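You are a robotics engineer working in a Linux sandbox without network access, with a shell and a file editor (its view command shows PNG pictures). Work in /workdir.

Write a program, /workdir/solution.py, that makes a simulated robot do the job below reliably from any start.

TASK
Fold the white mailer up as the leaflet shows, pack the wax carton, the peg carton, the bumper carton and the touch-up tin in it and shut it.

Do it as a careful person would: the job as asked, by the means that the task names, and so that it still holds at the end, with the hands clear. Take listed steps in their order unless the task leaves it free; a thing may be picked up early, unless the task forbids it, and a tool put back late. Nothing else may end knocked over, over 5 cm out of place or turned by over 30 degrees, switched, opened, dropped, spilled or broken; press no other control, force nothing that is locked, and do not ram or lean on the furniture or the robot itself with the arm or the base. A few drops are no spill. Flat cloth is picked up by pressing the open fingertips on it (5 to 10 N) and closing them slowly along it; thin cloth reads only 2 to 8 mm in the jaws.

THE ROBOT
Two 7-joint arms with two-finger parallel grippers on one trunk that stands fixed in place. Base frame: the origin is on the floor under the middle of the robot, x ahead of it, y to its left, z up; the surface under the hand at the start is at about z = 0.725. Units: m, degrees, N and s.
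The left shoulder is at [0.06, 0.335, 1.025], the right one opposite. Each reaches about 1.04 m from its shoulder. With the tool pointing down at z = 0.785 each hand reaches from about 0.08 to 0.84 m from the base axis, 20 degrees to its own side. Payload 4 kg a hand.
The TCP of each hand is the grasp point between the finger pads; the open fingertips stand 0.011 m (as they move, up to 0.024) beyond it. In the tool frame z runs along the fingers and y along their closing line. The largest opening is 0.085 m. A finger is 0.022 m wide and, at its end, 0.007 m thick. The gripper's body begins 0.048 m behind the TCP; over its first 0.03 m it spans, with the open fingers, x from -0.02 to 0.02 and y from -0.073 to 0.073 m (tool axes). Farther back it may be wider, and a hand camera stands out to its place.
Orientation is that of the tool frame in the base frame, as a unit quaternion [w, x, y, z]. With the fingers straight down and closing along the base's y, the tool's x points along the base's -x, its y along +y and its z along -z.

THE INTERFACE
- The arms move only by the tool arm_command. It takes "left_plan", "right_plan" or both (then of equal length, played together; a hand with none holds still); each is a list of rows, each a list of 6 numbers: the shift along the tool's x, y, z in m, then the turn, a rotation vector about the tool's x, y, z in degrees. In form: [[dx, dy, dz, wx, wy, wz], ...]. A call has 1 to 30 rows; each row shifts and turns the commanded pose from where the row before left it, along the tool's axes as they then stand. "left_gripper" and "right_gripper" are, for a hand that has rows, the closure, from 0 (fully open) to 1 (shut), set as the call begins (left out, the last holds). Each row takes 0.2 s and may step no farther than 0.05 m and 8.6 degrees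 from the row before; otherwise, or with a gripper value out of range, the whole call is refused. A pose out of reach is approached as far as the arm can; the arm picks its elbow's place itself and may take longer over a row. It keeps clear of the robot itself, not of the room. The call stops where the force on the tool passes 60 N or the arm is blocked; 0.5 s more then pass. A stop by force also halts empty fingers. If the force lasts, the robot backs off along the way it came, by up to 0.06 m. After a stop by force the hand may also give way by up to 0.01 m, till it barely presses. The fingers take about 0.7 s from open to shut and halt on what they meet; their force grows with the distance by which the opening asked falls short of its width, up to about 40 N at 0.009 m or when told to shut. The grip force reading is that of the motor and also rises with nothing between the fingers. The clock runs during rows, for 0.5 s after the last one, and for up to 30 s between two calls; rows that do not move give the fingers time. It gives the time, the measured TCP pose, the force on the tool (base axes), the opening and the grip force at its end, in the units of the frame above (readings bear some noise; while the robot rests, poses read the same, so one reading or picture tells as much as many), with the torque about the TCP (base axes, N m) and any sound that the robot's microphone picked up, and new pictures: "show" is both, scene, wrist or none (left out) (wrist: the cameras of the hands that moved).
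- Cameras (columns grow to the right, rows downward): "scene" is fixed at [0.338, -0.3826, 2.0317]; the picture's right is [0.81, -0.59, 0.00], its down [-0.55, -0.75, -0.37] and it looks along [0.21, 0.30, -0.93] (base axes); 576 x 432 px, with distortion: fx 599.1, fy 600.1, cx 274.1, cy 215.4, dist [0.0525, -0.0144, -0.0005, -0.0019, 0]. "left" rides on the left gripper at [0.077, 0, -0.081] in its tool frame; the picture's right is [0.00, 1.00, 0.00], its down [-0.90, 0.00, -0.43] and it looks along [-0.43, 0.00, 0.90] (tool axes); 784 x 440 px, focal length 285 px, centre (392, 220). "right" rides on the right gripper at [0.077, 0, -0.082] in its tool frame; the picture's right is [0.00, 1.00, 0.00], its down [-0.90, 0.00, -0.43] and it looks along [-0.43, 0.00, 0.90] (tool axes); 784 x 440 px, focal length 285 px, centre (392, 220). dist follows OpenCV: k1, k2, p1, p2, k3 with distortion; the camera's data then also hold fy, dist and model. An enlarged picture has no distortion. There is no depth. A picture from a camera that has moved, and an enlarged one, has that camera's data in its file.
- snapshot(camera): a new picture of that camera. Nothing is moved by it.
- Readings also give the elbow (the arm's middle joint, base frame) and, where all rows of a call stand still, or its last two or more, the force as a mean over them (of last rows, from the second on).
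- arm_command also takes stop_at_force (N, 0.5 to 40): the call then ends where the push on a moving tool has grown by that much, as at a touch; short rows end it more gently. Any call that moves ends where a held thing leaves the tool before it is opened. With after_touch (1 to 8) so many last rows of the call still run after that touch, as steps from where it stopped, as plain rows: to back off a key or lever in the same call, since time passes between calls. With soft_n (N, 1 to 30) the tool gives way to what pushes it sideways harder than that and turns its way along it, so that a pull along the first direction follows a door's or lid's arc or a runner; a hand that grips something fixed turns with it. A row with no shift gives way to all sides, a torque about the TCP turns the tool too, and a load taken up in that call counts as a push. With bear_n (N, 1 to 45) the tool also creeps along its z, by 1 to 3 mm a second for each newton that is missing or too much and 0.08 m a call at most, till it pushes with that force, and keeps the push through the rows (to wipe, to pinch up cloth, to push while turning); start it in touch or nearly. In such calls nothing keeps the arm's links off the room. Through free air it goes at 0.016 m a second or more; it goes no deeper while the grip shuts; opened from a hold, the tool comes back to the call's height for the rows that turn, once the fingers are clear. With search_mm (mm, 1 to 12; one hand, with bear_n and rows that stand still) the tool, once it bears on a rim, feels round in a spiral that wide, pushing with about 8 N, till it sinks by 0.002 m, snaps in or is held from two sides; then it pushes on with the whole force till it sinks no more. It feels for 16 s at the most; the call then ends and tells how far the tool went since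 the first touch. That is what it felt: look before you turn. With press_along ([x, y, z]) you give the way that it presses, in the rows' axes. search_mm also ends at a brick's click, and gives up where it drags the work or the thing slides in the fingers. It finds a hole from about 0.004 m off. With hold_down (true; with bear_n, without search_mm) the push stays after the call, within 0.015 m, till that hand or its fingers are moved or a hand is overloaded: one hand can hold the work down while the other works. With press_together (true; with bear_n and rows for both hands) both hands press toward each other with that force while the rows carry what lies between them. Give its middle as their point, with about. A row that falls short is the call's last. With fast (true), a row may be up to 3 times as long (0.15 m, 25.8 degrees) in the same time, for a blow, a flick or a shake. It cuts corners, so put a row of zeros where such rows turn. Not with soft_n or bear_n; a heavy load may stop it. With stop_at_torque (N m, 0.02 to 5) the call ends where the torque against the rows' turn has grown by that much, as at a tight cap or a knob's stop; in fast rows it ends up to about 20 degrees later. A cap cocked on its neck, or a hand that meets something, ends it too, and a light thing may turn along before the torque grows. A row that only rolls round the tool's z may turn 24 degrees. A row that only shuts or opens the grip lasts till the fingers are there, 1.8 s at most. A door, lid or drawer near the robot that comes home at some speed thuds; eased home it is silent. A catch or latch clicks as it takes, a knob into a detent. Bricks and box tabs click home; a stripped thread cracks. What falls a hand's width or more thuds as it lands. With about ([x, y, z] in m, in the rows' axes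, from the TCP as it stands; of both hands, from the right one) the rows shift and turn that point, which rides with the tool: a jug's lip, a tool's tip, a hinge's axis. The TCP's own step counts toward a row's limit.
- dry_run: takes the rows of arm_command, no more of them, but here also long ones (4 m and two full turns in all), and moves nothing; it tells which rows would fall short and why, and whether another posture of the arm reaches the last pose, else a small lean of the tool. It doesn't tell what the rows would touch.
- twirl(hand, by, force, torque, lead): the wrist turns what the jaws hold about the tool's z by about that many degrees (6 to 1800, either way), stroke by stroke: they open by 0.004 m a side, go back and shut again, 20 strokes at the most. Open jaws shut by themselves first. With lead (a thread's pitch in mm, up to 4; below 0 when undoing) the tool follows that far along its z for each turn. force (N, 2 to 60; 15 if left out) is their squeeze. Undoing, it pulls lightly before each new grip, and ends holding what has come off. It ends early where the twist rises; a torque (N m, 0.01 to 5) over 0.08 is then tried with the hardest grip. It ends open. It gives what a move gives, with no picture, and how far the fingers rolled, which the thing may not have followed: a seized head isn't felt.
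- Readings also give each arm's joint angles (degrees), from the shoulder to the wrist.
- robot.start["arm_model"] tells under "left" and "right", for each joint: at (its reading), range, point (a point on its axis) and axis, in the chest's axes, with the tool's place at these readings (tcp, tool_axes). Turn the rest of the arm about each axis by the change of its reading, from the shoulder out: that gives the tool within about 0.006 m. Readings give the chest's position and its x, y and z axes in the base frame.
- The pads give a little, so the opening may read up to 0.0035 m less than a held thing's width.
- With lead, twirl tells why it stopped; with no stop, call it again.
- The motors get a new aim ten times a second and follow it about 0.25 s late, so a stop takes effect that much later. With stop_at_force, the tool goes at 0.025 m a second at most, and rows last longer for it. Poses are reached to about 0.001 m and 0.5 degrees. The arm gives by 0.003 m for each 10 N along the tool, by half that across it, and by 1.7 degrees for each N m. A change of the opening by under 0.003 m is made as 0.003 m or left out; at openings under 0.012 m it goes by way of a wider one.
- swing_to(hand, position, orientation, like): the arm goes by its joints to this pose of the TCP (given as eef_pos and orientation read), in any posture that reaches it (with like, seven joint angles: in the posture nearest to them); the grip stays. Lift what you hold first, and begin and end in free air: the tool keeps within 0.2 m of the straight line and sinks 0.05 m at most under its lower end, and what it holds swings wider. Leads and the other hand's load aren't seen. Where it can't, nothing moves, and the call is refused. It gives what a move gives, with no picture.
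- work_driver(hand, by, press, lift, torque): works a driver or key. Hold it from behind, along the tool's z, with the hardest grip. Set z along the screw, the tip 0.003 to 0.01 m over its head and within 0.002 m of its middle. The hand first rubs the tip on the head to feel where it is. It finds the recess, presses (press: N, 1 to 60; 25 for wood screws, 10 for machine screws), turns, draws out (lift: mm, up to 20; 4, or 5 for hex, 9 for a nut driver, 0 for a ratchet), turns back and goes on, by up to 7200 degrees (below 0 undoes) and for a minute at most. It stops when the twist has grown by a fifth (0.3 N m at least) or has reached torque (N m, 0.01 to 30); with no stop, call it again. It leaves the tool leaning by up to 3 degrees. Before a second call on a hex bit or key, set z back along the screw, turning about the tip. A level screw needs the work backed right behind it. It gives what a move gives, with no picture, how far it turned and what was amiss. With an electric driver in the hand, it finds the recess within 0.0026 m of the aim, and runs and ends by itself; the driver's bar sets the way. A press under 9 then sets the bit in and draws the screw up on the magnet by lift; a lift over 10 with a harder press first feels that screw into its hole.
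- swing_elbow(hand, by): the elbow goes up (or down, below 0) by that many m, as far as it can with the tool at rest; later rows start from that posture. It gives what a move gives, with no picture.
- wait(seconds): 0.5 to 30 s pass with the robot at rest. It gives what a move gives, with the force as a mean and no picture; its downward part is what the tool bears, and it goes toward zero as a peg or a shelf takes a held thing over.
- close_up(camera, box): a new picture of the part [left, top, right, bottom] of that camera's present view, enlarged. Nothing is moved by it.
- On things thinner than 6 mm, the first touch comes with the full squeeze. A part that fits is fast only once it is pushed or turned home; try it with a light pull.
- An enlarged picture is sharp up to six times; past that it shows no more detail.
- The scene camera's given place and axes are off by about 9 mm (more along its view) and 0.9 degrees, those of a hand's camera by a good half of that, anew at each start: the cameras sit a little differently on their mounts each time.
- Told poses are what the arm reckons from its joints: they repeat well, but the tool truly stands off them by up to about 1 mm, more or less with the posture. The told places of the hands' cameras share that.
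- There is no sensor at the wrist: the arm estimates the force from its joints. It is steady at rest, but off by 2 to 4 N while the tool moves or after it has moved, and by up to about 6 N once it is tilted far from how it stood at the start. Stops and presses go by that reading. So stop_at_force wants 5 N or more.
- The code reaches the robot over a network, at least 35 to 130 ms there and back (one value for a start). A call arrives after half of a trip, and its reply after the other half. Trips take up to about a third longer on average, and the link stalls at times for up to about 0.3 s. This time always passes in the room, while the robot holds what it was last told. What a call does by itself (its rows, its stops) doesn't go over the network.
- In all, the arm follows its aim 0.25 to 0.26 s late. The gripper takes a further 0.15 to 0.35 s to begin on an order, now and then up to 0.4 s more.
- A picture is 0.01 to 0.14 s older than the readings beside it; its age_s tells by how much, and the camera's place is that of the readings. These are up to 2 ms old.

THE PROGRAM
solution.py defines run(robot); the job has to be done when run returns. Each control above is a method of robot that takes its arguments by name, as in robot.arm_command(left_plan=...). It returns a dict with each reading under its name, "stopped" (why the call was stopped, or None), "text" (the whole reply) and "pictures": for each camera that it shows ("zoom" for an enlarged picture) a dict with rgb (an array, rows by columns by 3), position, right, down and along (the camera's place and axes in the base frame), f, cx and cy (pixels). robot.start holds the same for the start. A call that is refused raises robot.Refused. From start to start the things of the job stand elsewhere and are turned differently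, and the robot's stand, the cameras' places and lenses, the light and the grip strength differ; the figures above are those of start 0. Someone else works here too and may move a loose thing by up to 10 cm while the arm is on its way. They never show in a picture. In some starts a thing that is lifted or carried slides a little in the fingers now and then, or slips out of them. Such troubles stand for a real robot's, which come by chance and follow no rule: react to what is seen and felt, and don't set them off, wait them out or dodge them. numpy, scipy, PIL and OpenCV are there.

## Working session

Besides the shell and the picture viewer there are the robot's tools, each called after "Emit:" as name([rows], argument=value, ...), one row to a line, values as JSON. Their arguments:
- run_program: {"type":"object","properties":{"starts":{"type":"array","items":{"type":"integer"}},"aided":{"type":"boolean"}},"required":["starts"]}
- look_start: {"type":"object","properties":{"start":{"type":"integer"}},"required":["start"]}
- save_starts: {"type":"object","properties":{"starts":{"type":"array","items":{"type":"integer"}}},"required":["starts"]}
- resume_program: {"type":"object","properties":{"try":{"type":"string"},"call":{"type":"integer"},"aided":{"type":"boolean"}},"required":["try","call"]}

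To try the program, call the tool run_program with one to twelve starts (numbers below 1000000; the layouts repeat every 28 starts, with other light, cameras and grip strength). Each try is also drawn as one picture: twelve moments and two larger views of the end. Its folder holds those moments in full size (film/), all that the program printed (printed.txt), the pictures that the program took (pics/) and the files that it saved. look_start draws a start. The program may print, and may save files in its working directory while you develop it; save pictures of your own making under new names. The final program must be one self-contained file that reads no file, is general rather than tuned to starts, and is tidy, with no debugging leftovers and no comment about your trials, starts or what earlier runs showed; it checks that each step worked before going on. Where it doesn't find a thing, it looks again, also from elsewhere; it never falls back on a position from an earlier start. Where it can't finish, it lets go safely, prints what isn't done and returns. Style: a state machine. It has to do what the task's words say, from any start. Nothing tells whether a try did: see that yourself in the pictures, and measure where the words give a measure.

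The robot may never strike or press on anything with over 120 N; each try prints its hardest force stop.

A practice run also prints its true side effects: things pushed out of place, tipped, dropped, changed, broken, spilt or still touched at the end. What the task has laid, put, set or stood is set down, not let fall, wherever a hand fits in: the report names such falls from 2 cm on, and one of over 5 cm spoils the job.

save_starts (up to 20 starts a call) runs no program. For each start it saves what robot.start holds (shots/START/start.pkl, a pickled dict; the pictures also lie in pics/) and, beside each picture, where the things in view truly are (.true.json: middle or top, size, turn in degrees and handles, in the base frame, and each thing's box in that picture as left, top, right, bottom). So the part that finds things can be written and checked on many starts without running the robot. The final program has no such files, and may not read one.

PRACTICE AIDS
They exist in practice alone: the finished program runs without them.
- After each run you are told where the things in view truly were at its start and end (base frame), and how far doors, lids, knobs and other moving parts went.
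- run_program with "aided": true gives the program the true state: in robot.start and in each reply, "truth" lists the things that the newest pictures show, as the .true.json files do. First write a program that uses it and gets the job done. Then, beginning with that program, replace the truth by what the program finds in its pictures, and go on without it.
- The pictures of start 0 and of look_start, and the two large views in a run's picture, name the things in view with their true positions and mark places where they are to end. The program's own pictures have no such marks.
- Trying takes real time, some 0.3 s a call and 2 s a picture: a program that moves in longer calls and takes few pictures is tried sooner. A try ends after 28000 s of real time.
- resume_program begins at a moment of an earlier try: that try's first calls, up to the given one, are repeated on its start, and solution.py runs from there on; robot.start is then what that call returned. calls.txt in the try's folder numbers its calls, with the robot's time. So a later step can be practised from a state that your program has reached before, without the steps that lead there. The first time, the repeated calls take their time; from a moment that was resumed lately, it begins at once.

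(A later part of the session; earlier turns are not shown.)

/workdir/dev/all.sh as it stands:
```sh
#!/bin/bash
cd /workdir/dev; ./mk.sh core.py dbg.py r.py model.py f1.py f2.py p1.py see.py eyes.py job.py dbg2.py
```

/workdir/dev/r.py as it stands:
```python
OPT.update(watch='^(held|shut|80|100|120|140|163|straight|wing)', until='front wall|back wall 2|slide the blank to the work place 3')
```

```bash
cd /workdir/dev; cat core.py model.py; cat dbg.py dbg2.py; cat sum.sh drop.sh mk.sh final.py
```

```text
"""Fold the white mailer, pack the four things in it and shut it.

The hands' cameras fit a hinged model of the mailer after every step, and a state machine (`Job`) goes on from what they
show: feel for the table's edge, clear the way, raise the back and front walls, fold the ears in, roll the sides in till
they click, pack, fold the lid's wings and tuck flap, shut the lid.

Lengths are in mm and angles in degrees; M is the frame of the mailer's base.
"""
import collections
import contextlib
import math
import re
import numpy as np
import cv2
from scipy.optimize import minimize
from scipy.spatial.transform import Rotation

HANDS = ('left', 'right')
HAND_OF = {-1: 'left', 1: 'right'}
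SHOULDER = {'left': (60, 335), 'right': (60, -335)}
TABLE = 725.0
OPEN = 85.2


# ---------------------------------------------------------------- poses

def sin(a):
    return math.sin(math.radians(a))


def cos(a):
    return math.cos(math.radians(a))


def unit(v):
    v = np.asarray(v, float)
    return v / np.linalg.norm(v)


def spin(vector):
    """Rotation matrix of a rotation vector."""
    return cv2.Rodrigues(np.radians(np.asarray(vector, float)))[0]


def spin_of(R):
    """Rotation vector of a rotation matrix."""
    return np.degrees(Rotation.from_matrix(R).as_rotvec())


def pose(p=(0, 0, 0), R=np.eye(3)):
    T = np.eye(4)
    T[:3, :3], T[:3, 3] = R, p
    return T


def apply(T, points):
    return np.asarray(points, float) @ T[:3, :3].T + T[:3, 3]


def shifted(T, by):
    return pose(by) @ T


def raised(T, by):
    return shifted(T, (0, 0, by))


def backed(T, by):
    """The tool pose T drawn back along its fingers."""
    return T @ pose((0, 0, -by))


def axes(z, x):
    """Tool axes with the fingers along z and the camera's side as near to x as can be."""
    z = unit(z)
    x = unit(np.asarray(x, float) - z * (z @ np.asarray(x, float)))
    return np.column_stack([x, np.cross(z, x), z])


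def heading(azimuth):
    return np.array([cos(azimuth), sin(azimuth), 0.0])


def leaning(tilt, toward, camera):
    """Axes of a hand that stands upright with its camera toward one azimuth and then leans toward another."""
    return spin(tilt * heading(toward + 90)) @ axes((0, 0, -1), heading(camera))


def placed(R, point, part):
    """Tool pose with axes R that has `part` (tool frame) at `point`."""
    return pose(np.asarray(point, float) - R @ np.asarray(part, float), R)


def mirrored(T, side):
    """A tool pose made for the mailer's right side (1), for either side."""
    return T if side > 0 else np.diag([-1., 1, 1, 1]) @ T @ np.diag([1., -1, 1, 1])


def row(A, B):
    """The shift and turn from A to B, along A's axes."""
    return np.r_[A[:3, :3].T @ (B[:3, 3] - A[:3, 3]), spin_of(A[:3, :3].T @ B[:3, :3])]


def offset(A, B):
    """How far apart two frames are, in mm and in degrees."""
    return np.linalg.norm(row(A, B).reshape(2, 3), axis=1)


def yaw_of(T):
    return math.degrees(math.atan2(T[1, 0], T[0, 0]))


def blend(A, B, share):
    r = row(A, B) * share
    return A @ pose(r[:3], spin(r[3:]))


def tip_reach(width):
    """How far the fingertips stand beyond the TCP at an opening."""
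    return math.sqrt(57.5 ** 2 - (width / 2 - 5.6) ** 2) - 33.5


# ---------------------------------------------------------------- the arms

UPRIGHT = axes((0, 0, -1), (-1, 0, 0))


class Trouble(Exception):
    """A step did not go as it should."""


class Touch(Trouble):
    """A gentle move has met something."""


class GiveUp(Exception):
    """The job cannot be finished."""


class Arms:
    """Both arms, moved through lists of tool poses in the base frame."""

    def __init__(self, robot):
        self.robot = robot
        self.reading = robot.start
        self.aim = {hand: self.pose(hand) for hand in HANDS}
        self.clicks = 0
        self.load = None

    def call(self, control, **arguments):
        try:
            reply = getattr(self.robot, control)(**arguments)
        except self.robot.Refused as refusal:
            raise Trouble(str(refusal))
        self.clicks += (reply.get('heard') or '').count('click')
        return reply

    def picture(self, hand):
        return self.call('snapshot', camera=hand)['pictures'][hand]

    def pose(self, hand):
        w, x, y, z = self.reading[hand + '_orientation']
        return pose(np.array(self.reading[hand + '_eef_pos']) * 1000, Rotation.from_quat([x, y, z, w]).as_matrix())

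    def width(self, hand):
        return self.reading[hand + '_grip_width'] * 1000

    def force(self, hand):
        return np.array(self.reading[hand + '_ft_force'])

    def check_load(self):
        """A load is (hand, width, where it was taken); the fingers close further once it has left them."""
        if self.load and ('left the tool' in self.reading['text'] or self.width(self.load[0]) < self.load[1] - 4):
            self.load, self.aim = None, {hand: self.pose(hand) for hand in HANDS}
            raise Trouble('the load is not in the fingers')

    def follow(self, paths, step=40, turn=8, widths=None, rest=0, **options):
        """Take each hand of `paths` through its poses, in step with each other, and then stand still for `rest` rows."""
        ways = {hand: [self.aim[hand]] for hand in paths}
        for i in range(max(map(len, paths.values()))):
            legs = {hand: (ways[hand][-1], path[min(i, len(path) - 1)]) for hand, path in paths.items()}
            sizes = [offset(*leg) / (step, turn) for leg in legs.values()]
            count = max(1, math.ceil(np.max(sizes) - 1e-6))
            for hand, leg in legs.items():
                ways[hand] += [blend(*leg, (j + 1) / count) for j in range(count)]
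        for way in ways.values():
            way += [way[-1]] * rest
        grips = {hand + '_gripper': float(np.clip(1 - width / OPEN, 0, 1)) for hand, width in (widths or {}).items()}
        done = 0
        while done < len(way) - 1:
            parts = {hand: [self.aim[hand]] + way[done + 1:done + 31] for hand, way in ways.items()}
            plans = {hand + '_plan': [(row(A, B) * [.001, .001, .001, 1, 1, 1]).tolist() for A, B in zip(part, part[1:])]
                     for hand, part in parts.items()}
            self.reading = self.call('arm_command', **plans, **grips, **options)
            self.check_load()
            short = re.search(r'out of reach.*', self.reading['text'])
            grips, stopped = {}, self.reading['stopped'] or short and short.group()
            if not stopped:
                self.aim.update({hand: part[-1] for hand, part in parts.items()})
                done += 30
                continue
            # A stop resets the aim of both hands, so one that holds the work down has to press again.
            idle = {hand: [T] for hand, T in self.aim.items() if hand not in paths}
            self.aim = {hand: self.pose(hand) for hand in HANDS}
            log('STOP', stopped[:80])
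            if idle:
                self.follow(idle, step=12)
            if 'left the tool' not in stopped:
                raise (Touch if 'as was asked' in stopped else Trouble)(stopped)
            # Card that slides off the fingers ends a call as well; the move then goes on.
            rows = int(re.search(r'row (\d+)', stopped).group(1))
            ahead = {hand: way[min(done + rows, len(way) - 1):] for hand, way in ways.items()}
            self.follow(ahead, min(step + 1, 49), min(turn + .4, 8.55), **options)
            return

    def move(self, hand, *path, width=None, **options):
        self.follow({hand: path}, widths=None if width is None else {hand: width}, **options)

    def travel(self, goals, **options):
        """Go through free air, turning each hand the way round that its wrist allows."""
        ends = {hand: (self.tilt_and_yaw(hand, self.aim[hand]), self.tilt_and_yaw(hand, T)) for hand, T in goals.items()}
        count = max(math.ceil(max(np.linalg.norm(goals[hand][:3, 3] - self.aim[hand][:3, 3]) / 45,
                                  (abs(b[3] - a[3]) + np.linalg.norm(b[:3] - a[:3])) / 8.4, 1))
                    for hand, (a, b) in ends.items())
        paths = {hand: [] for hand in goals}
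        for hand, (a, b) in ends.items():
            start, goal = self.aim[hand][:3, 3], goals[hand][:3, 3]
            for share in np.arange(1, count + 1) / count:
                turn = a + (b - a) * share
                paths[hand].append(pose(start + (goal - start) * share, spin(turn[:3]) @ spin((0, 0, turn[3])) @ UPRIGHT))
        self.follow(paths, step=49, turn=8.5, **options)
        for hand in goals:
            miss = offset(self.aim[hand], self.pose(hand))
            if miss[0] > 2.2: log('MISS', hand, miss)
            if miss[0] > 6 or miss[1] > 2.5:
                self.aim[hand] = self.pose(hand)
                raise Trouble(f'the {hand} hand did not reach its place')
            self.aim[hand] = shifted(self.aim[hand], (self.pose(hand) - self.aim[hand])[:3, 3] / 2)

    def swing(self, hand, T, posture):
        x, y, z, w = Rotation.from_matrix(T[:3, :3]).as_quat()
        self.reading = self.call('swing_to', hand=hand, position=(T[:3, 3] / 1000).tolist(),
                                 orientation=[w, x, y, z], like=list(posture))
        self.aim[hand] = self.pose(hand) if self.reading['stopped'] else T

    def unwind(self):
        """Bring both arms to the posture that `travel` counts on: elbows out, wrists wound the same way."""
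        for hand in sorted(HANDS, key=lambda hand: abs(self.aim[hand][1, 3])):
            self.swing(hand, pose((450, SHOULDER[hand][1] * .8, 1050), UPRIGHT), (-15, 20, -40, 90, 15, 75, 150))

    def take_posture(self, goals, posture):
        """Travel with open hands, and set an arm right that has not arrived, or not with its joints near `posture`."""
        with contextlib.suppress(Trouble):
            self.travel(goals, widths={hand: OPEN for hand in goals}, rest=1)
        for hand, T in goals.items():
            if max(offset(self.pose(hand), T)) > 4 or max(abs(np.subtract(self.reading[hand + '_joint angles'], posture))) > 50:
                log('   swing', hand, self.reading[hand + '_joint angles'])
                self.swing(hand, T, posture)
                self.move(hand, T, width=OPEN, rest=2)

    def withdraw(self):
        """Let go of the card and take both hands out of the way."""
        for hand in HANDS:
            T = self.pose(hand)
            for path, width in (([T], None), ([T], min(max(42, self.width(hand) + 8), OPEN)),
                                ([backed(T, 60), raised(backed(T, 60), max(0, 900 - T[2, 3]))], None)):
                with contextlib.suppress(Trouble):
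                    if T[2, 3] < 1000:
                        self.move(hand, *path, width=width, step=12, rest=1 + 2 * bool(width))

    @staticmethod
    def tilt_and_yaw(hand, T):
        """A pose's lean as a rotation vector, and its turn about the vertical within the range of that wrist."""
        z = T[:3, 2]
        across = np.cross((0, 0, -1), z)
        size = np.linalg.norm(across)
        tilt = across / max(size, 1e-9) * math.degrees(math.atan2(size, -z[2]))
        level = spin(-tilt) @ T[:3, :3] @ UPRIGHT.T
        least = -35 if hand == 'left' else -325
        return np.r_[tilt, (math.degrees(math.atan2(level[1, 0], level[0, 0])) - least) % 360 + least]


# ---------------------------------------------------------------- the mailer

def box(x0, x1, y0, y1):
    return [(x0, y0), (x1, y0), (x1, y1), (x0, y1)]


def the_panels():
    """Each panel of the flat blank as (parent, point on its hinge, hinge's direction, outline); y runs toward the lid."""
    panels = {'base': (None, None, None, box(-108.3, 108.3, -66.6, 66.4)),
              'front wall': ('base', (0, -66.6), (-1, 0), box(-105, 105, -135, -66.6)),
              'back wall': ('base', (0, 66.4), (1, 0), box(-105, 105, 66.4, 134.3)),
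              'lid': ('back wall', (0, 134.3), (1, 0), box(-97, 97, 134.3, 264)),
              'tuck flap': ('lid', (0, 264), (1, 0), [(-93, 264), (93, 264), (93, 304.5), (90, 315.5), (82, 323.5), (71, 326.6),
                                                      (-71, 326.6), (-82, 323.5), (-90, 315.5), (-93, 304.5)])}
    for side, name in HAND_OF.items():
        for part, parent, hinge, outline in (
                ('front ear', 'front wall', 105, [(105, -133), (143, -130.3), (168, -116.5), (168, -70), (105, -70)]),
                ('back ear', 'back wall', 105, [(105, 70), (168, 70), (168, 116.5), (143, 130.3), (105, 133)]),
                ('lid wing', 'lid', 97, [(97, 137), (112, 140), (127, 150.5), (142, 168.5), (156.6, 192),
                                         (156.6, 237.3), (97, 258.5)]),
                ('outer wall', 'base', 108.3, box(108.3, 176.3, -68.3, 68.3)),
                ('wall top', f'{name} outer wall', 176.3, box(176.3, 183, -64.3, 64.3)),
                ('inner wall', f'{name} wall top', 183, [(183, -64.3), (250, -61.4), (250, 61.4), (183, 64.3)])):
            panels[f'{name} {part}'] = parent, (side * hinge, 0), (0, -side), [(side * x, y) for x, y in outline[::side]]
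    return panels


PANELS = the_panels()


def panel_frames(M, folds):
    frames = {'base': M}
    for name, (parent, point, axis, _) in PANELS.items():
        if parent:
            frames[name] = frames[parent] @ placed(spin(np.r_[axis, 0] * folds[name]), (*point, 1.5), (*point, 1.5))
    return frames

LOG=open('log.txt','w'); DATA=open('data.pk','wb'); OPT={}; WAS={}; STATE={'heard':''}; DBG={}; TRUE={}; RESUME={}
import pickle, json, time, traceback
np.set_printoptions(precision=1, suppress=True, linewidth=160)
def log(*a): print(*a,file=LOG,flush=True)
def short(n): return ''.join(w[0] for w in n.replace('white mailer ','').split()).upper()
def thing(r,n): return next((t for t in r.get('truth') or [] if t['name']==n),None)
def rep(tag):
    a=STATE['arms']; R=spin((0,0,90)); o=[]
    for h in HANDS:
        lag=(R@(a.aim[h]-a.pose(h))[:3,3]).round().astype(int).tolist(); F=R@a.force(h)
        if a.pose(h)[2,3]<1000: o.append(f"{h[0]}:w{a.width(h):.1f}"+(f"/{a.reading[h+'_finger_force']:.0f}" if a.reading[h+'_finger_force']>3 else '')+(f" d{lag}" if max(map(abs,lag))>2 else '')+(f" F{F.round().astype(int).tolist()}" if np.linalg.norm(F)>6 else ''))
    if OPT.get('watch') and re.search(OPT['watch'],tag):
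        r=a.robot._r.snapshot(camera='scene'); m=thing(r,'white mailer')
        ch={t['name'][13:]:t['now'] for t in r.get('truth') or [] if 'now' in t and abs(t['now']-WAS.get(t['name'][13:],0))>1.5}; WAS.update(ch)
        o.append('|| '+(f"{m['centre'][0]*1e3:.0f} {m['centre'][1]*1e3:.0f} {m['centre'][2]*1e3-726:.0f} {m['yaw']:.0f} " if m else '')+' '.join(f"{short(k)}={v:.0f}" for k,v in ch.items()))
    log('  %.0f'%a.reading['t'],tag,'|',*[x.replace(', ',',') for x in o],STATE['heard']); STATE['heard']=''
AIMS=open('aims.txt','w'); TRACE=open('trace.txt','w')
class Spy:
    def __init__(s,robot): s._r=robot; s.n=0
    def __getattr__(s,k):
        f=getattr(s._r,k)
        if k in('start','Refused'): return f
        def g(**a):
            r=f(**a); s.n+=1; STATE['heard']+=r.get('heard') or ''
            if k=='snapshot':
                TRUE.update({t['name']:t for t in r.get('truth') or []}); A=STATE['arms']
                for c,p in r['pictures'].items(): pickle.dump(dict(tag=STATE.get('tag'),camera=c,t=A.reading['t'],truth=r.get('truth'),pic={x:v for x,v in p.items() if x!='rgb'},sum=int(p['rgb'].astype(int).sum()),tool={h:A.pose(h) for h in HANDS},width={h:A.width(h) for h in HANDS}),DATA); DATA.flush()
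            if 'left_joint angles' in r:
                extra=[l for l in r['text'].split('\n') if not re.match(r'(left_|right_|t:|chest)',l)]
                print(s.n,r['t'],k[:5],*[h[0]+str(np.round(r[h+'_joint angles']).astype(int).tolist()).replace(' ','') for h in HANDS if h+'_plan' in a or k!='arm_command'],*extra,file=TRACE,flush=True)
            return r
        return g
_follow,_init=Arms.follow,Arms.__init__
def _f(self,*a,**k):
    _follow(self,*a,**k); print(json.dumps([self.reading['t'],{h:T.round(6).tolist() for h,T in self.aim.items()}]),file=AIMS,flush=True)
def _i(self,robot):
    _init(self,Spy(robot)); self.aim.update({h:np.array(T) for h,T in RESUME.items()}); STATE['arms']=self
Arms.follow,Arms.__init__=_f,_i


def _wrap(name):
    f=getattr(Eyes,name)
    def g(self,*a,**k):
        STATE['n']=STATE.get('n',0)+1; STATE['tag']=f"{name} {STATE['n']}"+(' '+a[0].name if name=='find' else ''); TRUE.clear(); t0=time.process_time()
        try: return f(self,*a,**k)
        finally:
            A=self.arms; job=STATE['job']; o=[]
            if name!='find':
                ch={k:v for k,v in self.folds.items() if abs(v-WAS.get('e'+k,0))>3}; WAS.update({'e'+k:v for k,v in ch.items()})
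                o+=['%.1f %.1f %.1f q%.2f/%d'%(*self.shape[:3],DBG.get('quality',0),DBG.get('fits',0))]+[f'{short(k)}={v:.0f}' for k,v in ch.items()]
                T={k[13:]:t['now'] for k,t in TRUE.items() if 'now' in t}
                for h in HANDS:
                    if h+' inner wall' in T: T[h+' inner wall']+=T.pop(h+' wall top',T[h+' inner wall'])
                if 'white mailer' in TRUE:
                    m=TRUE['white mailer']; o+=['| true %.0f %.0f %.0f'%(m['centre'][0]*1e3,m['centre'][1]*1e3,m['yaw'])]+[f'{short(k)}={v:.0f}' for k,v in T.items() if k in self.folds and abs(v-self.folds[k])>6]
            for it in self.items:
                if it.frame is None: o.append(it.name[:3]+' ?'); continue
                if np.linalg.norm(it.frame[:2,3]-WAS.get(it.name,0))>6:
                    WAS[it.name]=it.frame[:2,3]; F=np.linalg.inv(self.frame)@it.frame if self.inside(it) else it.frame
                    o.append(it.name[:3]+'@'*bool(self.inside(it))+'(%.0f,%.0f,%.0f)'%(*F[:2,3],yaw_of(F)))
                t=TRUE.get(it.name)
                if t and (name!='find' or it is a[0]) and np.linalg.norm(it.frame[:2,3]-np.array(t['centre'][:2])*1e3)+abs(t['centre'][2]*1e3-726.5-it.size[2]/2)>8: o.append(f"TRUE {it.name[:3]}{(apply(np.linalg.inv(self.frame),np.array(t['centre'])*1e3)).round().astype(int).tolist()}{t['yaw']-self.shape[2]:.0f}/{t['tilt']}")
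            if o: log('%.0f'%A.reading['t'],name.upper(),*o)
            pickle.dump(dict(t=A.reading['t'],state=job.state.__name__,shape=self.shape,lenses={h:(l.mount,l.white) for h,l in self.lenses.items()},items=[it.frame for it in self.items],
                             clear=[np.packbits(np.broadcast_to(c,(440,784))>.5) for c in self.clear],latched=job.latched,done=job.done,rolling=job.rolling,clicks=A.clicks),STATES); STATES.flush()
    setattr(Eyes,name,g)
STATES=open('states.pk','wb')
for _n in ('survey','look','find'): _wrap(_n)
_run,_jinit=run,Job.__init__
def _ji(self,robot):
    _jinit(self,robot); STATE['job']=self
    if 'saved' in OPT:
        import base64,zlib; S=pickle.loads(zlib.decompress(base64.b64decode(OPT['saved']))); e=self.eyes
        e.shape=S['shape']; e.clear=[np.unpackbits(c).reshape(440,784).astype(np.float32) for c in S['clear']]
        for h in HANDS: e.lenses[h].mount[:],e.lenses[h].white[:]=S['lenses'][h]
        for it,F in zip(self.items,S['items']): it.frame=F
        self.done=S['done']; self.latched,self.rolling,self.arms.clicks=S['latched'],S['rolling'],S['clicks']; self.state=getattr(self,OPT.get('start',S['state']))
        if 'first' in OPT: OPT['first'](self)
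Job.__init__=_ji
def run(robot):
    try: _run(robot); log('END',dict(STATE['job'].tries).get('troubles',0),'troubles, state',STATE['job'].state and STATE['job'].state.__name__)
    except Exception: log(traceback.format_exc()[-900:])

_move=Arms.move
def _mv(self,hand,*path,**k):
    D=OPT.get('drops'); job=STATE['job']
    if D and self.load and len(path)==2 and not k and job.state==job.pack:
        x=D.pop(next(i for i in job.items if i not in job.packed).name[:3],None)
        if x is not None:
            f=lambda T:abs(apply(np.linalg.inv(job.M),T[:3,3])[0]); A,B=path; T=blend(A,B,(f(A)-x)/(f(A)-f(B)))
            _move(self,hand,A,T); w=self.load[1]; _move(self,hand,T,width=w+12,rest=2); log('DROPPED at',x); _move(self,hand,B,width=w-6,rest=2); return
    _move(self,hand,*path,**k)
Arms.move=_mv

_shut,_lp=shut_lid,lid_pose
def shut_lid(arms,M,lid,tuck):
    global lid_pose
    if OPT.pop('spoil',None): lid_pose=lambda l,t,n,f:_lp(l,min(t,62),n,f)
    try: _shut(arms,M,lid,tuck)
    finally: lid_pose=_lp
_lidstate=Job.lid
def _ls(self):
    if OPT.get('lids') is not None:
        if not OPT['lids']: return None
        OPT['lids']-=1; OPT['watch']='.'
    return _lidstate(self)
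_ls.__name__='lid'; Job.lid=_ls
_att=Job.attempt
def _at(self,what,*a):
    if OPT.get('until') and re.search(OPT['until'],f'{what} {self.tries[what]+1}'): raise GiveUp('(until)')
    _att(self,what,*a)
Job.attempt=_at
#!/bin/bash
# sum.sh RUNNUMBER : the notable lines of each try
for d in /workdir/runs/$1_*; do echo "--- $(basename $d): $(tail -1 $d/log.txt | cut -c1-100) $(cat $d/printed.txt | cut -c1-120)"; grep -E "^!!|^== .* [2-9]$|latch|^MISS|Error|^STOP" $d/log.txt | grep -v -E "slide the blank|get on|left the tool|^  [0-9]" | cut -c1-150 | head -${2:-10}; done
#!/bin/bash
d=$(ls -d /workdir/runs/[0-9]* | tail -1); echo $d; grep -v -E "get on|grip \(| up \||left the tool|changed by| down \|| slid \|" $d/log.txt | sed -E 's/LOOK.*\| true [-0-9]+ [-0-9]+ [-0-9]+/LOOK/' | cut -c1-190; cat $d/printed.txt
#!/bin/bash
cd /workdir/dev; cat "$@" > ../solution.py; python3 -m py_compile ../solution.py && echo built
"""final.py -> ../solution.py without the debugging parts"""
import re,ast
s=''.join(open(n+'.py').read() for n in 'core model f1 f2 p1 see eyes job'.split())
out=[]
for l in s.split('\n'):
    if re.match(r"\s*(rep\(|log\(|DBG|if miss\[0\] > 2.2: log)",l): continue
    out.append(re.sub(r"; (rep\(|log\(|DBG\[).*$","",l))
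s='\n'.join(out).rstrip('\n')+'\n'
assert not re.search(r"\brep\(|\blog\(|DBG|OPT|truth",s)
ast.parse(s); open('../solution.py','w').write(s)
print(len(out),'lines; long:',[(i+1,len(l)) for i,l in enumerate(out) if len(l)>130])
```

```bash
cd /workdir/dev; echo > r.py; ./all.sh; cat see.py eyes.py
```

```text
built


# ---------------------------------------------------------------- pictures

def grown(mask, by):
    return cv2.dilate(mask.astype(np.uint8), cv2.getStructuringElement(cv2.MORPH_ELLIPSE, (2 * by + 1,) * 2)) > 0


def sampled(image, pixels):
    """The image's values at an array of pixel places, 0 outside the picture."""
    places = np.asarray(pixels, np.float32)
    values = cv2.remap(image, places.reshape(len(places), -1, 2), None, cv2.INTER_LINEAR)
    return values.reshape(places.shape[:-1] + image.shape[2:])


def table_grid(xs, ys, height=0):
    return np.stack([*np.meshgrid(xs, ys, indexing='ij'), np.full((len(xs), len(ys)), TABLE + height)], -1)


class Lens:
    """What is learnt about a hand's camera: how far it sits off its told place, and the colour that it gives the white card."""

    def __init__(self):
        self.mount, self.white = np.zeros(6), np.full(3, 180, np.float32)

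    def balance(self, picture):
        """The card is what is less warm than the wood."""
        self.white[:] = 180
        view = View(picture, self)
        colours = sampled(view.rgb, view.pixels(table_grid(range(440, 860, 8), range(-330, 330, 8))))
        colours = colours[colours.min(-1) > .2]
        tint = (colours[:, 0] - colours[:, 2]) / (colours[:, 0] + colours[:, 2])
        pale = colours[tint < np.percentile(tint, 85) - .11]
        if len(pale) < 100:
            raise Trouble('the mailer is not in sight')
        self.white *= np.median(pale, 0)


class View:
    """A hand camera's picture.  `card` is 1 on card, -1 on colour and 0 in the dark or before a pale background."""

    def __init__(self, picture, lens, clear=1):
        self.rgb, self.lens = picture['rgb'] / lens.white, lens
        self.told = pose(np.array(picture['position']) * 1000, np.column_stack([picture[k] for k in ('right', 'down', 'along')]))
        self.focus, self.middle = picture['f'], (picture['cx'] - .5, picture['cy'] - .5)
        red, _, blue = cv2.split(self.rgb)
        self.warmth = red - blue
        tint = cv2.GaussianBlur(self.warmth / (red + blue + .05), (0, 0), .6)
        self.pale = np.clip((.09 - abs(tint)) / .04, -1, 1) * np.clip((red + blue) * 2.5 - 1, 0, 1)
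        self.clear = np.ones_like(red) * clear
        self.card = self.pale * self.clear

    @property
    def camera(self):
        return self.told @ pose(self.lens.mount[:3], spin(self.lens.mount[3:]))

    def pixels(self, points):
        camera = self.camera
        seen = (points - camera[:3, 3]) @ camera[:3, :3]
        return seen[..., :2] / np.maximum(seen[..., 2:], 1) * self.focus + self.middle

    def likeness(self, hues, saturation, mailer):
        """1 on an item's colour, -1 on wood and 0 on anything else; within the `mailer` there is no wood to mistake it for."""
        hue, colour, light = cv2.split(cv2.cvtColor(cv2.GaussianBlur(self.rgb, (0, 0), .7), cv2.COLOR_RGB2HSV))
        own = ((hue - hues[0]) % 360 < hues[1] - hues[0]) & (colour > np.where(mailer, .15, saturation)) & (light > .1)
        wood = (hue > 25) & (hue < 37.5) & (abs(colour - .34) < .1)
        return np.float32(own) - (wood & ~own & ~mailer)


# ---------------------------------------------------------------- the mailer in pictures

FOLDS = [name for name in PANELS if name != 'base' and 'wall top' not in name]
CORNERS = [np.array([(x, y, 1.5) for x, y in panel[3]]) for panel in PANELS.values()]


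def shape_frames(shape):
    """The panels' frames of a shape (x, y, yaw, FOLDS); a side's two top creases share the fold of its inner wall."""
    folds = dict(zip(FOLDS, shape[3:]))
    for side in HANDS:
        folds[side + ' wall top'] = folds[side + ' inner wall'] = folds[side + ' inner wall'] / 2
    return np.array(list(panel_frames(pose((*shape[:2], TABLE), spin((0, 0, shape[2]))), folds).values()))


def silhouette(view, frames, zoom=1):
    mask = np.zeros(np.multiply(view.clear.shape, zoom), np.uint8)
    corners = view.pixels(np.vstack([apply(F, points) for F, points in zip(frames, CORNERS)]))
    corners = np.int32(np.clip((corners + .5) * zoom - .5, -9000, 9000) * 16)
    for outline in np.split(corners, np.cumsum([len(points) for points in CORNERS[:-1]])):
        cv2.fillConvexPoly(mask, outline, 1, shift=4)
    return mask


def rim_points():
    """Points round every panel: the panel's number, the point, the rim's direction and whether it is cut or a crease."""
    rim = []
    for number, corners in enumerate(CORNERS):
        for a, b in zip(corners, np.roll(corners, -1, 0)):
            count = round(np.linalg.norm(b - a) / 6)
            for share in (np.arange(count) + .5) / max(count, 1):
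                point = a + (b - a) * share
                shared = sum(cv2.pointPolygonTest(np.float32(other[:, :2]), point[:2], True) > -.5 for other in CORNERS)
                tab_or_notch = abs(point[0]) > 249 and 19 < abs(point[1]) < 50 or point[1] < -134 and abs(point[0]) < 14
                if not tab_or_notch:
                    rim.append((number, point, unit(b - a), shared < 2))
    return [np.array(column) for column in zip(*rim)]


RIM_PANEL, RIM, RIM_WAY, RIM_CUT = rim_points()


def rim_in_room(frames, camera):
    """The rim of the white faces as a camera sees it: a cut edge is brown, so there it lies on the nearer face."""
    F = frames[RIM_PANEL]
    points = np.einsum('nij,nj->ni', F[:, :3, :3], RIM) + F[:, :3, 3]
    facing = np.clip(np.einsum('ni,ni->n', F[:, :3, 2], camera[:3, 3] - points) / 20, -1, 1)
    return points + (1.5 * facing * RIM_CUT)[:, None] * F[:, :3, 2]


def find_rim(view, frames, reach):
    """The rim points that a picture shows, their outward directions, how far out they are, and the share that is found."""
    F = frames[RIM_PANEL]
    middle = np.einsum('nij,nj->ni', F[:, :3, :3], RIM) + F[:, :3, 3]
    at = view.pixels(middle)
    way = view.pixels(middle + np.einsum('nij,nj->ni', F[:, :3, :3], RIM_WAY)) - at
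    out = way[:, ::-1] * (1, -1) / (np.linalg.norm(way, axis=1, keepdims=True) + 1e-9)
    mask = silhouette(view, frames, 3)
    covered = lambda by: sampled(mask, (at + out * by + .5) * 3 - .5) > 0
    out[covered(2)] *= -1
    on_rim = covered(-1) & covered(-2.5) & ~covered(.8) & ~covered(2) & ~covered(3.5)
    steps = np.arange(-reach - 2, reach + 2.1, .5)
    line = at[:, None] + out[:, None] * steps[:, None]
    card, warmth = sampled(view.pale, line), sampled(view.warmth, line)
    drop = card[:, :-6] - card[:, 6:]
    edge = drop.argmax(1)
    rise = np.maximum(np.diff(warmth), 0) ** 2 * (abs(np.arange(len(steps) - 1) - edge[:, None] - 2.5) < 4)
    found = on_rim & (drop.max(1) > 1.3) & (sampled(view.clear, line).min(1) > .9) & (rise.sum(1) > 0)
    place = rise[found] @ (steps[1:] - .25) / rise[found].sum(1)
    crease = 1.5 * view.focus / np.linalg.norm(middle - view.camera[:3, 3], axis=1) * ~RIM_CUT
    share = found.sum() / max(1, (on_rim & (sampled(view.clear, at) > .9)).sum())
    return found, out[found], (at * out).sum(1)[found] + place - crease[found], share


def fit_rim(views, shape, spread, reaches, mounts=()):
    """Move a shape, each number by about its `spread`, and the cameras' mounts too, till its rim lies on the pictured one."""
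    values = np.concatenate([shape, *mounts])
    usual = np.concatenate([shape, *np.zeros_like(mounts)])
    spread = np.concatenate([spread, *[(6, 6, 8, .7, .7, .7)] * len(mounts)])
    free = np.flatnonzero(spread)

    def use(values):
        for mount, part in zip(mounts, values[len(shape):].reshape(-1, 6)):
            mount[:] = part
        return shape_frames(values[:len(shape)])

    def misses(values):
        frames = use(values)
        return np.concatenate([(view.pixels(rim_in_room(frames, view.camera)[found]) * out).sum(1) - place
                               for view, (found, out, place, _) in zip(views, rims)])

    for reach in reaches:
        frames = use(values)
        rims = [find_rim(view, frames, reach) for view in views]
        miss = misses(values)
        slopes = np.array([misses(values + .05 * step) - miss for step in np.eye(len(values))[free]]).T / .05
        off, change = (values - usual)[free] / spread[free], np.zeros(len(free))
        for _ in range(4):
            weight = .5 / (1 + ((miss + slopes @ change) / (reach / 4)) ** 2)
            change = -np.linalg.solve(slopes.T * weight @ slopes + np.diag(spread[free] ** -2.),
                                      slopes.T * weight @ miss + off / spread[free])
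        values[free] += change
    miss = misses(values)
    DBG.update(rims=rims, miss=miss)
    return values[:len(shape)], np.mean([rim[3] for rim in rims]) * np.mean(abs(miss) < 1) if len(miss) else 0


def locate(views, shape, yaws, reach):
    """Search the table for a shape of known folds, by its silhouette cast on the table's plane."""
    best, cell = (-np.inf, shape), 4
    xs, ys = (np.arange(-900, 900, cell) + middle for middle in shape[:2])
    grid = table_grid(xs, ys)
    maps = [sampled(view.card, view.pixels(grid)) for view in views]
    cut = slice(reach // cell, -(reach // cell))
    for yaw in yaws:
        frames = shape_frames(np.r_[shape[:2], yaw, shape[3:]])
        score = 0
        for view, cast in zip(views, maps):
            mask = sampled(silhouette(view, frames), view.pixels(grid[cut, cut])) > 0
            score = score + cv2.matchTemplate(cast, np.float32(2 * mask) - grown(mask, 3), cv2.TM_CCORR)
        shift = np.array(np.unravel_index(score.argmax(), score.shape)) * cell - reach
        if score.max() > best[0]:
            best = score.max(), np.r_[shape[:2] + shift, yaw, shape[3:]]
    return best[1]


def cover(views, shape):
    """How much more card than other colour a shape's silhouettes cover, in pixels."""
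    frames = shape_frames(shape)
    masks = [silhouette(view, frames) for view in views]
    return sum(cv2.mean(view.card, mask)[0] * cv2.countNonZero(mask) for view, mask in zip(views, masks))


def swing_panels(views, shape):
    """Swing each crease through its whole range; one that the silhouettes do not show stays as it was expected."""
    ways = dict(zip(FOLDS, np.eye(len(shape))[3:]))
    for name, way in [*ways.items(), ('back wall', ways['back wall'] - ways['lid'])]:
        low, high = (-3, 183) if 'inner' in name else (-3, 93) if 'wall' in name else (-60, 93)
        turns = [turn for turn in range(-180, 181, 6) if low < shape @ ways[name] + turn < high or not turn]
        shape = shape + way * max(turns, key=lambda turn: cover(views, shape + way * turn) - 60 * bool(turn) - abs(turn))
    return shape


def fit_mailer(views, expected, former):
    """The shape that the views show, and how well it fits, from 0 to 1.  The search widens where it is not as expected."""
    def fit(start):
        return fit_rim(views, swing_panels(views, start), np.r_[20, 20, 6, np.full(len(FOLDS), 4.)], (8, 6, 4, 2, 2))

    shape, quality = fit(expected); DBG['fits'] = 1
    if quality > .72 and np.linalg.norm(shape[:2] - expected[:2]) < 4 and max(abs(shape - expected)[2:]) < 20:
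        return shape, quality
    starts = [locate(views, start, start[2] + np.arange(-40, 41, 4), 160) for start in np.unique([expected, former], axis=0)]
    shape = max([shape, *(fit(start)[0] for start in starts)], key=lambda shape: cover(views, shape))
    fits = [fit(np.r_[shape[:3], start[3:]]) for start in (expected, former, shape)]; DBG['fits'] = 2
    return max(fits, key=lambda fit: cover(views, fit[0]) - 2 * np.sum(abs(fit[0] - expected)[3:]))


# ---------------------------------------------------------------- the four things in pictures

def item_cover(view, likeness, corners):
    """The sum of `likeness` over an item's silhouette, and the silhouette's area in the picture."""
    outline = cv2.convexHull(np.float32(np.clip(view.pixels(corners), -2000, 3000)))[:, 0]
    low = np.clip(np.int32(outline.min(0)) - 1, 0, None)
    part = likeness[low[1]:max(int(outline[:, 1].max()) + 3, 0), low[0]:max(int(outline[:, 0].max()) + 3, 0)]
    if not part.size:
        return 0, 0
    mask = cv2.fillConvexPoly(np.zeros(part.shape, np.uint8), np.int32((outline - low) * 16), 255, cv2.LINE_AA, 4) / 255
    return (part * mask).sum(), mask.sum()


def fit_item(views, item, frames):
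    """An item's frame on the table, or None if no view shows it.  It is a patch of its colour with none of that around it."""
    maps = [view.likeness(*item.colour, ~grown(1 - silhouette(view, frames), 5)) for view in views]
    grid = table_grid(range(380, 900, 4), range(-640, 640, 4), item.size[2])
    votes = sum(sampled(np.maximum(likeness, 0), view.pixels(grid)) for view, likeness in zip(views, maps))
    votes = cv2.GaussianBlur(votes, (0, 0), 4) - 1.5 * cv2.GaussianBlur(votes, (0, 0), 12)
    frame = lambda x, y, yaw=0: pose((x, y, TABLE), spin((0, 0, yaw)))

    def covers(place, scale=1):
        corners = apply(frame(*place), item.corners * (scale, scale, 1))
        return np.array([item_cover(view, likeness, corners) for view, likeness in zip(views, maps)]).T

    def refine(start):
        options = {'initial_simplex': start + np.eye(len(start) + 1, len(start)) * 12, 'xatol': .1, 'fatol': 1}
        return minimize(lambda place: -covers(place)[0].sum(), start, method='Nelder-Mead', options=options)

    for _ in range(3):
        peak = grid[np.unravel_index(votes.argmax(), votes.shape)]
        votes[np.linalg.norm(grid - peak, axis=-1) < 60] = -np.inf
        starts = [peak[:2]] if item.round else [np.r_[peak[:2], yaw] for yaw in range(0, 180, 45)]
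        place = min(map(refine, starts), key=lambda result: result.fun).x
        (own, area), (around, _) = covers(place), covers(place, 1.5)
        DBG['item'] = list(zip(own, area)); DBG['peaks'] = DBG.get('peaks', []) + [(peak[:2], (own / (area + 1)).max().round(2), (around.sum() / (own.sum() + 1e-3)).round(2))]
        if any((own > .3 * area) & (area > 200)) and around.sum() < 1.35 * own.sum():
            return frame(*place)
    return None


def viewpoint(camera, target, azimuth):
    """Tool pose whose camera stands at `camera`, on the side `azimuth` of the hand, and sees `target` clear of the fingers."""
    return placed(axes(np.subtract(target, camera), heading(azimuth)) @ spin((0, 11, 0)), camera, (77, 0, -81))


def viewpoints(frame, camera, target, azimuth):
    """A viewpoint of the right hand, given in `frame`, and its mirror image for the left hand."""
    return {hand: frame @ mirrored(viewpoint(camera, target, azimuth), side) for side, hand in HAND_OF.items()}


ROOM = pose((0, 0, TABLE), spin((0, 0, -90)))
WIDE_VIEWS = [viewpoints(ROOM, *view) for view in (((200, 380, 525), (100, 620, 0), -90), ((130, 600, 425), (30, 600, 0), 180),
                                                   ((170, 700, 405), (30, 600, 0), 90))]
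# Each of these goes with the arms' posture for it.
WORK_VIEWS = [(viewpoints(WORK, (250, -40, 400), (0, 30, 60), 180), (-65, 55, -88, 103, 15, 52, 80)),
              (viewpoints(WORK, (150, -160, 440), (0, 30, 70), -90), (-48, 35, -106, 98, 35, 66, 118))]


class Eyes:
    """Keeps the mailer's shape and the items' frames up to date from the hands' cameras."""

    def __init__(self, arms, items):
        self.arms, self.items = arms, items
        self.lenses = {hand: Lens() for hand in HANDS}
        self.shape = np.r_[600., 0, 0, np.zeros(len(FOLDS))]
        self.clear = [1] * 2 * len(WORK_VIEWS)

    @property
    def frame(self):
        return shape_frames(self.shape)[0]

    @property
    def folds(self):
        return dict(zip(FOLDS, self.shape[3:]))

    def wide_pictures(self):
        pictures = []
        self.arms.unwind()
        for goals in WIDE_VIEWS:
            self.arms.travel(goals, widths={hand: OPEN for hand in HANDS}, rest=1)
            pictures += [(hand, self.arms.picture(hand)) for hand in HANDS]
        return pictures

    def work_pictures(self):
        pictures = []
        for goals, posture in WORK_VIEWS:
            self.arms.take_posture(goals, posture)
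            pictures += [(hand, self.arms.picture(hand)) for hand in HANDS]
        return pictures

    def views(self, pictures, clear=()):
        return [View(picture, self.lenses[hand], *clear[i:i + 1]) for i, (hand, picture) in enumerate(pictures)]

    def survey(self):
        """Find the flat blank and the items, and gauge both cameras on the blank."""
        pictures = self.wide_pictures() + self.work_pictures()
        for hand, picture in pictures[:2]:
            self.lenses[hand].balance(picture)
        views = self.views(pictures)
        shape = locate(views[:2], self.shape, range(-180, 180, 4), 240)
        shape, quality = fit_rim(views, shape, np.r_[30, 30, 10, np.zeros(len(FOLDS))], (14, 12, 8, 6, 4, 2, 2, 2),
                                 [lens.mount for lens in self.lenses.values()])
        DBG['quality'] = quality
        if quality < .6:
            raise Trouble('the flat blank is not found')
        self.accept(shape, views[-len(self.clear):])
        if self.find_items(views):
            raise Trouble('not all four things are found')

    def look(self, folds=None, frame=None):
        """Measure the mailer and the items anew; `folds` and `frame` are what the last step should have made of the mailer."""
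        expected = self.shape.copy()
        expected[3:] = list({**self.folds, **(folds or {})}.values())
        if frame is not None:
            expected[:3] = *frame[:2, 3], yaw_of(frame)
        views = self.views(self.work_pictures(), self.clear)
        shape, quality = fit_mailer(views, expected, self.shape)
        if quality < .55:
            wide = self.views(self.wide_pictures())
            views = self.views(self.work_pictures(), self.clear)
            shape, quality = fit_mailer(views + wide, expected, self.shape)
        DBG['quality'] = quality
        if quality < .45:
            raise GiveUp('the mailer cannot be made out')
        self.accept(shape, views)
        self.find_items(views)

    def accept(self, shape, views):
        """Keep a shape, and note where the background that it leaves free is as pale as card."""
        self.shape, frames = shape, shape_frames(shape)
        self.clear = [np.where(grown(silhouette(view, frames), 4), view.clear, ~grown(view.pale > -.3, 1)) for view in views]

    def find_items(self, views, items=None):
        """Update the frames of the items that the views show, and give those that they do not."""
        missing = []
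        for item in items or self.items:
            frame = fit_item(views, item, shape_frames(self.shape))
            if frame is None:
                missing.append(item)
            elif item.frame is None:
                item.frame = frame
            else:
                item.frame = min(frame, frame @ pose(R=spin((0, 0, 180))), key=lambda F: offset(F, item.frame)[1])
        return missing

    def find(self, item, hand):
        """Look for an item from where the hand is, then from higher up, then over the whole table."""
        for rise in (0, 110):
            if rise:
                self.arms.move(hand, raised(self.arms.aim[hand], rise), rest=1)
            if not self.find_items(self.views([(hand, self.arms.picture(hand))]), [item]):
                return
        self.arms.withdraw()
        if self.find_items(self.views(self.work_pictures() + self.wide_pictures()), [item]):
            raise GiveUp(f'the {item.name} is nowhere to be seen')
        raise Trouble(f'the {item.name} is no longer where it was')

    def place(self, item):
        """Where an item lies in the mailer's frame."""
        return apply(np.linalg.inv(self.frame), item.frame[:3, 3])[:2]

    def inside(self, item):
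        return all(abs(self.place(item)) < (104, 67))
```

Emit:
run_program(starts=[111,103], aided=true)

```text
start 111: the program ran to its end; ended at 254 s after 142 calls; force stops 0; side effects: none; picture: runs/066_start111/film.png
truly, at the start (base frame, m): white mailer middle [0.582, 0.065, 0.726], turned -116.0 degrees; wax carton middle [0.761, 0.398, 0.733], turned -145.0 degrees; white mailer inside top [0.586, 0.063, 0.728], turned -116.0 degrees; peg carton middle [0.632, 0.474, 0.735], turned 55.0 degrees; bumper carton middle [0.892, -0.173, 0.734], turned 82.0 degrees; touch-up tin middle [0.645, -0.238, 0.737], turned 155.0 degrees; white mailer left front ear middle [0.552, 0.229, 0.726], turned to -0.0 degrees (shut 90.0, open 0.0); white mailer left outer wall middle [0.644, 0.193, 0.726], turned to 0.0 degrees (shut 90.0, open 0.0); white mailer left wall top middle [0.66, 0.227, 0.726], turned to 0.0 degrees (shut 90.0, open 0.0); white mailer front wall middle [0.492, 0.108, 0.726], turned to 0.0 degrees (shut 90.0, open 0.0); white mailer left inner wall middle [0.676, 0.26, 0.726], turned to 0.0 degrees (shut 90.0, open 0.0); white mailer right inner wall middle [0.488, -0.13, 0.726], turned to 0.0 degrees (shut 90.0, open 0.0); white mailer right wall top middle [0.504, -0.097, 0.726], turned to 0.0 degrees (shut 90.0, open 0.0); white mailer right outer wall middle [0.52, -0.064, 0.726], turned to 0.0 degrees (shut 90.0, open 0.0); white mailer right back ear middle [0.613, -0.1, 0.726], turned to 0.0 degrees (shut 90.0, open 0.0); white mailer left back ear middle [0.73, 0.143, 0.726], turned to 0.0 degrees (shut 90.0, open 0.0)
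truly, at the end (base frame, m): white mailer middle [0.534, 0.001, 0.727], turned -91.0 degrees; wax carton middle [0.761, 0.398, 0.733], turned -145.0 degrees; white mailer inside top [0.538, 0.0, 0.728], turned -91.0 degrees; peg carton middle [0.632, 0.474, 0.735], turned 55.0 degrees; bumper carton middle [0.751, -0.293, 0.734], turned 0.0 degrees; touch-up tin middle [0.633, -0.34, 0.737], turned 155.0 degrees; white mailer left front ear middle [0.438, 0.137, 0.727], turned to 0.0 degrees (shut 90.0, open 0.0); white mailer right front ear middle [0.432, -0.132, 0.727], turned to 0.0 degrees (shut 90.0, open 0.0); white mailer left outer wall middle [0.537, 0.143, 0.727], turned to 0.0 degrees (shut 90.0, open 0.0); white mailer right outer wall middle [0.531, -0.142, 0.727], turned to 0.0 degrees (shut 90.0, open 0.0); white mailer left wall top middle [0.538, 0.18, 0.727], turned to -0.0 degrees (shut 90.0, open 0.0); white mailer right wall top middle [0.531, -0.179, 0.727], turned to -0.0 degrees (shut 90.0, open 0.0); white mailer front wall middle [0.434, 0.003, 0.727], turned to 0.0 degrees (shut 90.0, open 0.0); white mailer right inner wall middle [0.53, -0.216, 0.727], turned to 0.0 degrees (shut 90.0, open 0.0); white mailer left inner wall middle [0.539, 0.217, 0.727], turned to 0.0 degrees (shut 90.0, open 0.0); white mailer left back ear middle [0.636, 0.133, 0.727], turned to 0.0 degrees (shut 90.0, open 0.0)
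truly, parts that move: white mailer left front ear turns from 90 (shut) to 0 (open) degrees: -0 at the start, -0 to -0 on the way, 0 at the end; white mailer left outer wall turns from 90 (shut) to 0 (open) degrees: 0 at the start, 0 to 0 on the way, 0 at the end; white mailer left wall top turns from 90 (shut) to 0 (open) degrees: 0 at the start, -0.1 to 0 on the way, -0 at the end; white mailer front wall turns from 90 (shut) to 0 (open) degrees: 0 at the start, 0 to 0 on the way, 0 at the end; white mailer left inner wall turns from 90 (shut) to 0 (open) degrees: 0 at the start, 0 to 0.1 on the way, 0 at the end; white mailer right inner wall turns from 90 (shut) to 0 (open) degrees: 0 at the start, 0 to 0.1 on the way, 0 at the end; white mailer right wall top turns from 90 (shut) to 0 (open) degrees: 0 at the start, -0.1 to 0 on the way, -0 at the end; white mailer right outer wall turns from 90 (shut) to 0 (open) degrees: 0 at the start, 0 to 0 on the way, 0 at the end
Stopped: could not raise the back wall.  Not done: folding the mailer up, packing the wax carton, packing the peg carton, packing the bumper carton, packing the touch-up tin, shutting the lid.

start 103: the program ran to its end; ended at 976 s after 504 calls; force stops 0; side effects: none; picture: runs/066_start103/film.png
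truly, at the start (base frame, m): white mailer middle [0.571, -0.002, 0.726], turned -98.0 degrees; wax carton middle [0.772, 0.29, 0.733], turned -150.0 degrees; white mailer inside top [0.575, -0.003, 0.728], turned -98.0 degrees; peg carton middle [0.577, 0.382, 0.735], turned -46.0 degrees; bumper carton middle [0.733, -0.36, 0.734], turned 154.0 degrees; touch-up tin middle [0.618, -0.316, 0.737], turned 24.0 degrees; white mailer left front ear middle [0.491, 0.145, 0.726], turned to -0.0 degrees (shut 90.0, open 0.0); white mailer left wall top middle [0.595, 0.176, 0.726], turned to 0.0 degrees (shut 90.0, open 0.0); white mailer left inner wall middle [0.6, 0.212, 0.726], turned to 0.0 degrees (shut 90.0, open 0.0); white mailer left outer wall middle [0.59, 0.139, 0.726], turned to 0.0 degrees (shut 90.0, open 0.0); white mailer right inner wall middle [0.542, -0.217, 0.726], turned to 0.0 degrees (shut 90.0, open 0.0); white mailer right wall top middle [0.547, -0.181, 0.726], turned to 0.0 degrees (shut 90.0, open 0.0); white mailer right outer wall middle [0.552, -0.144, 0.726], turned to 0.0 degrees (shut 90.0, open 0.0); white mailer right front ear middle [0.454, -0.123, 0.726], turned to -0.0 degrees (shut 90.0, open 0.0); white mailer front wall middle [0.471, 0.011, 0.726], turned to 0.0 degrees (shut 90.0, open 0.0); white mailer left back ear middle [0.687, 0.118, 0.726], turned to 0.0 degrees (shut 90.0, open 0.0)
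truly, at the end (base frame, m): white mailer left wall top middle [0.522, 0.104, 0.794], turned to 90.6 degrees (shut 90.0, open 0.0); white mailer right wall top middle [0.513, -0.106, 0.794], turned to 91.3 degrees (shut 90.0, open 0.0); white mailer lid middle [0.518, -0.001, 0.792], turned to 90.9 degrees (shut 90.0, open 0.0); white mailer left lid wing middle [0.522, 0.095, 0.767], turned to 91.1 degrees (shut 90.0, open 0.0); white mailer right lid wing middle [0.513, -0.098, 0.767], turned to 90.4 degrees (shut 90.0, open 0.0); white mailer left outer wall middle [0.522, 0.107, 0.761], turned to 89.6 degrees (shut 90.0, open 0.0); white mailer left inner wall middle [0.522, 0.1, 0.761], turned to 88.8 degrees (shut 90.0, open 0.0); white mailer right outer wall middle [0.513, -0.109, 0.761], turned to 89.6 degrees (shut 90.0, open 0.0); white mailer right inner wall middle [0.513, -0.102, 0.761], turned to 88.1 degrees (shut 90.0, open 0.0); white mailer front wall middle [0.451, 0.002, 0.76], turned to 89.2 degrees (shut 90.0, open 0.0); white mailer tuck flap middle [0.454, 0.002, 0.759], turned to 88.7 degrees (shut 90.0, open 0.0); white mailer back wall middle [0.583, -0.004, 0.761], turned to 91.1 degrees (shut 90.0, open 0.0)
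truly, parts that move: white mailer left front ear turns from 90 (shut) to 0 (open) degrees: -0 at the start, -76.6 to 157.7 on the way, 89.6 at the end; white mailer left wall top turns from 90 (shut) to 0 (open) degrees: 0 at the start, -0.1 to 94.1 on the way, 90.6 at the end; white mailer left inner wall turns from 90 (shut) to 0 (open) degrees: 0 at the start, 0 to 116.3 on the way, 88.8 at the end; white mailer left outer wall turns from 90 (shut) to 0 (open) degrees: 0 at the start, -0.4 to 90.3 on the way, 89.6 at the end; white mailer right inner wall turns from 90 (shut) to 0 (open) degrees: 0 at the start, 0 to 109.5 on the way, 88.1 at the end; white mailer right wall top turns from 90 (shut) to 0 (open) degrees: 0 at the start, -0.1 to 98.4 on the way, 91.3 at the end; white mailer right outer wall turns from 90 (shut) to 0 (open) degrees: 0 at the start, -0.2 to 90.4 on the way, 89.6 at the end; white mailer right front ear turns from 90 (shut) to 0 (open) degrees: -0 at the start, -76.6 to 157.5 on the way, 89.6 at the end
```

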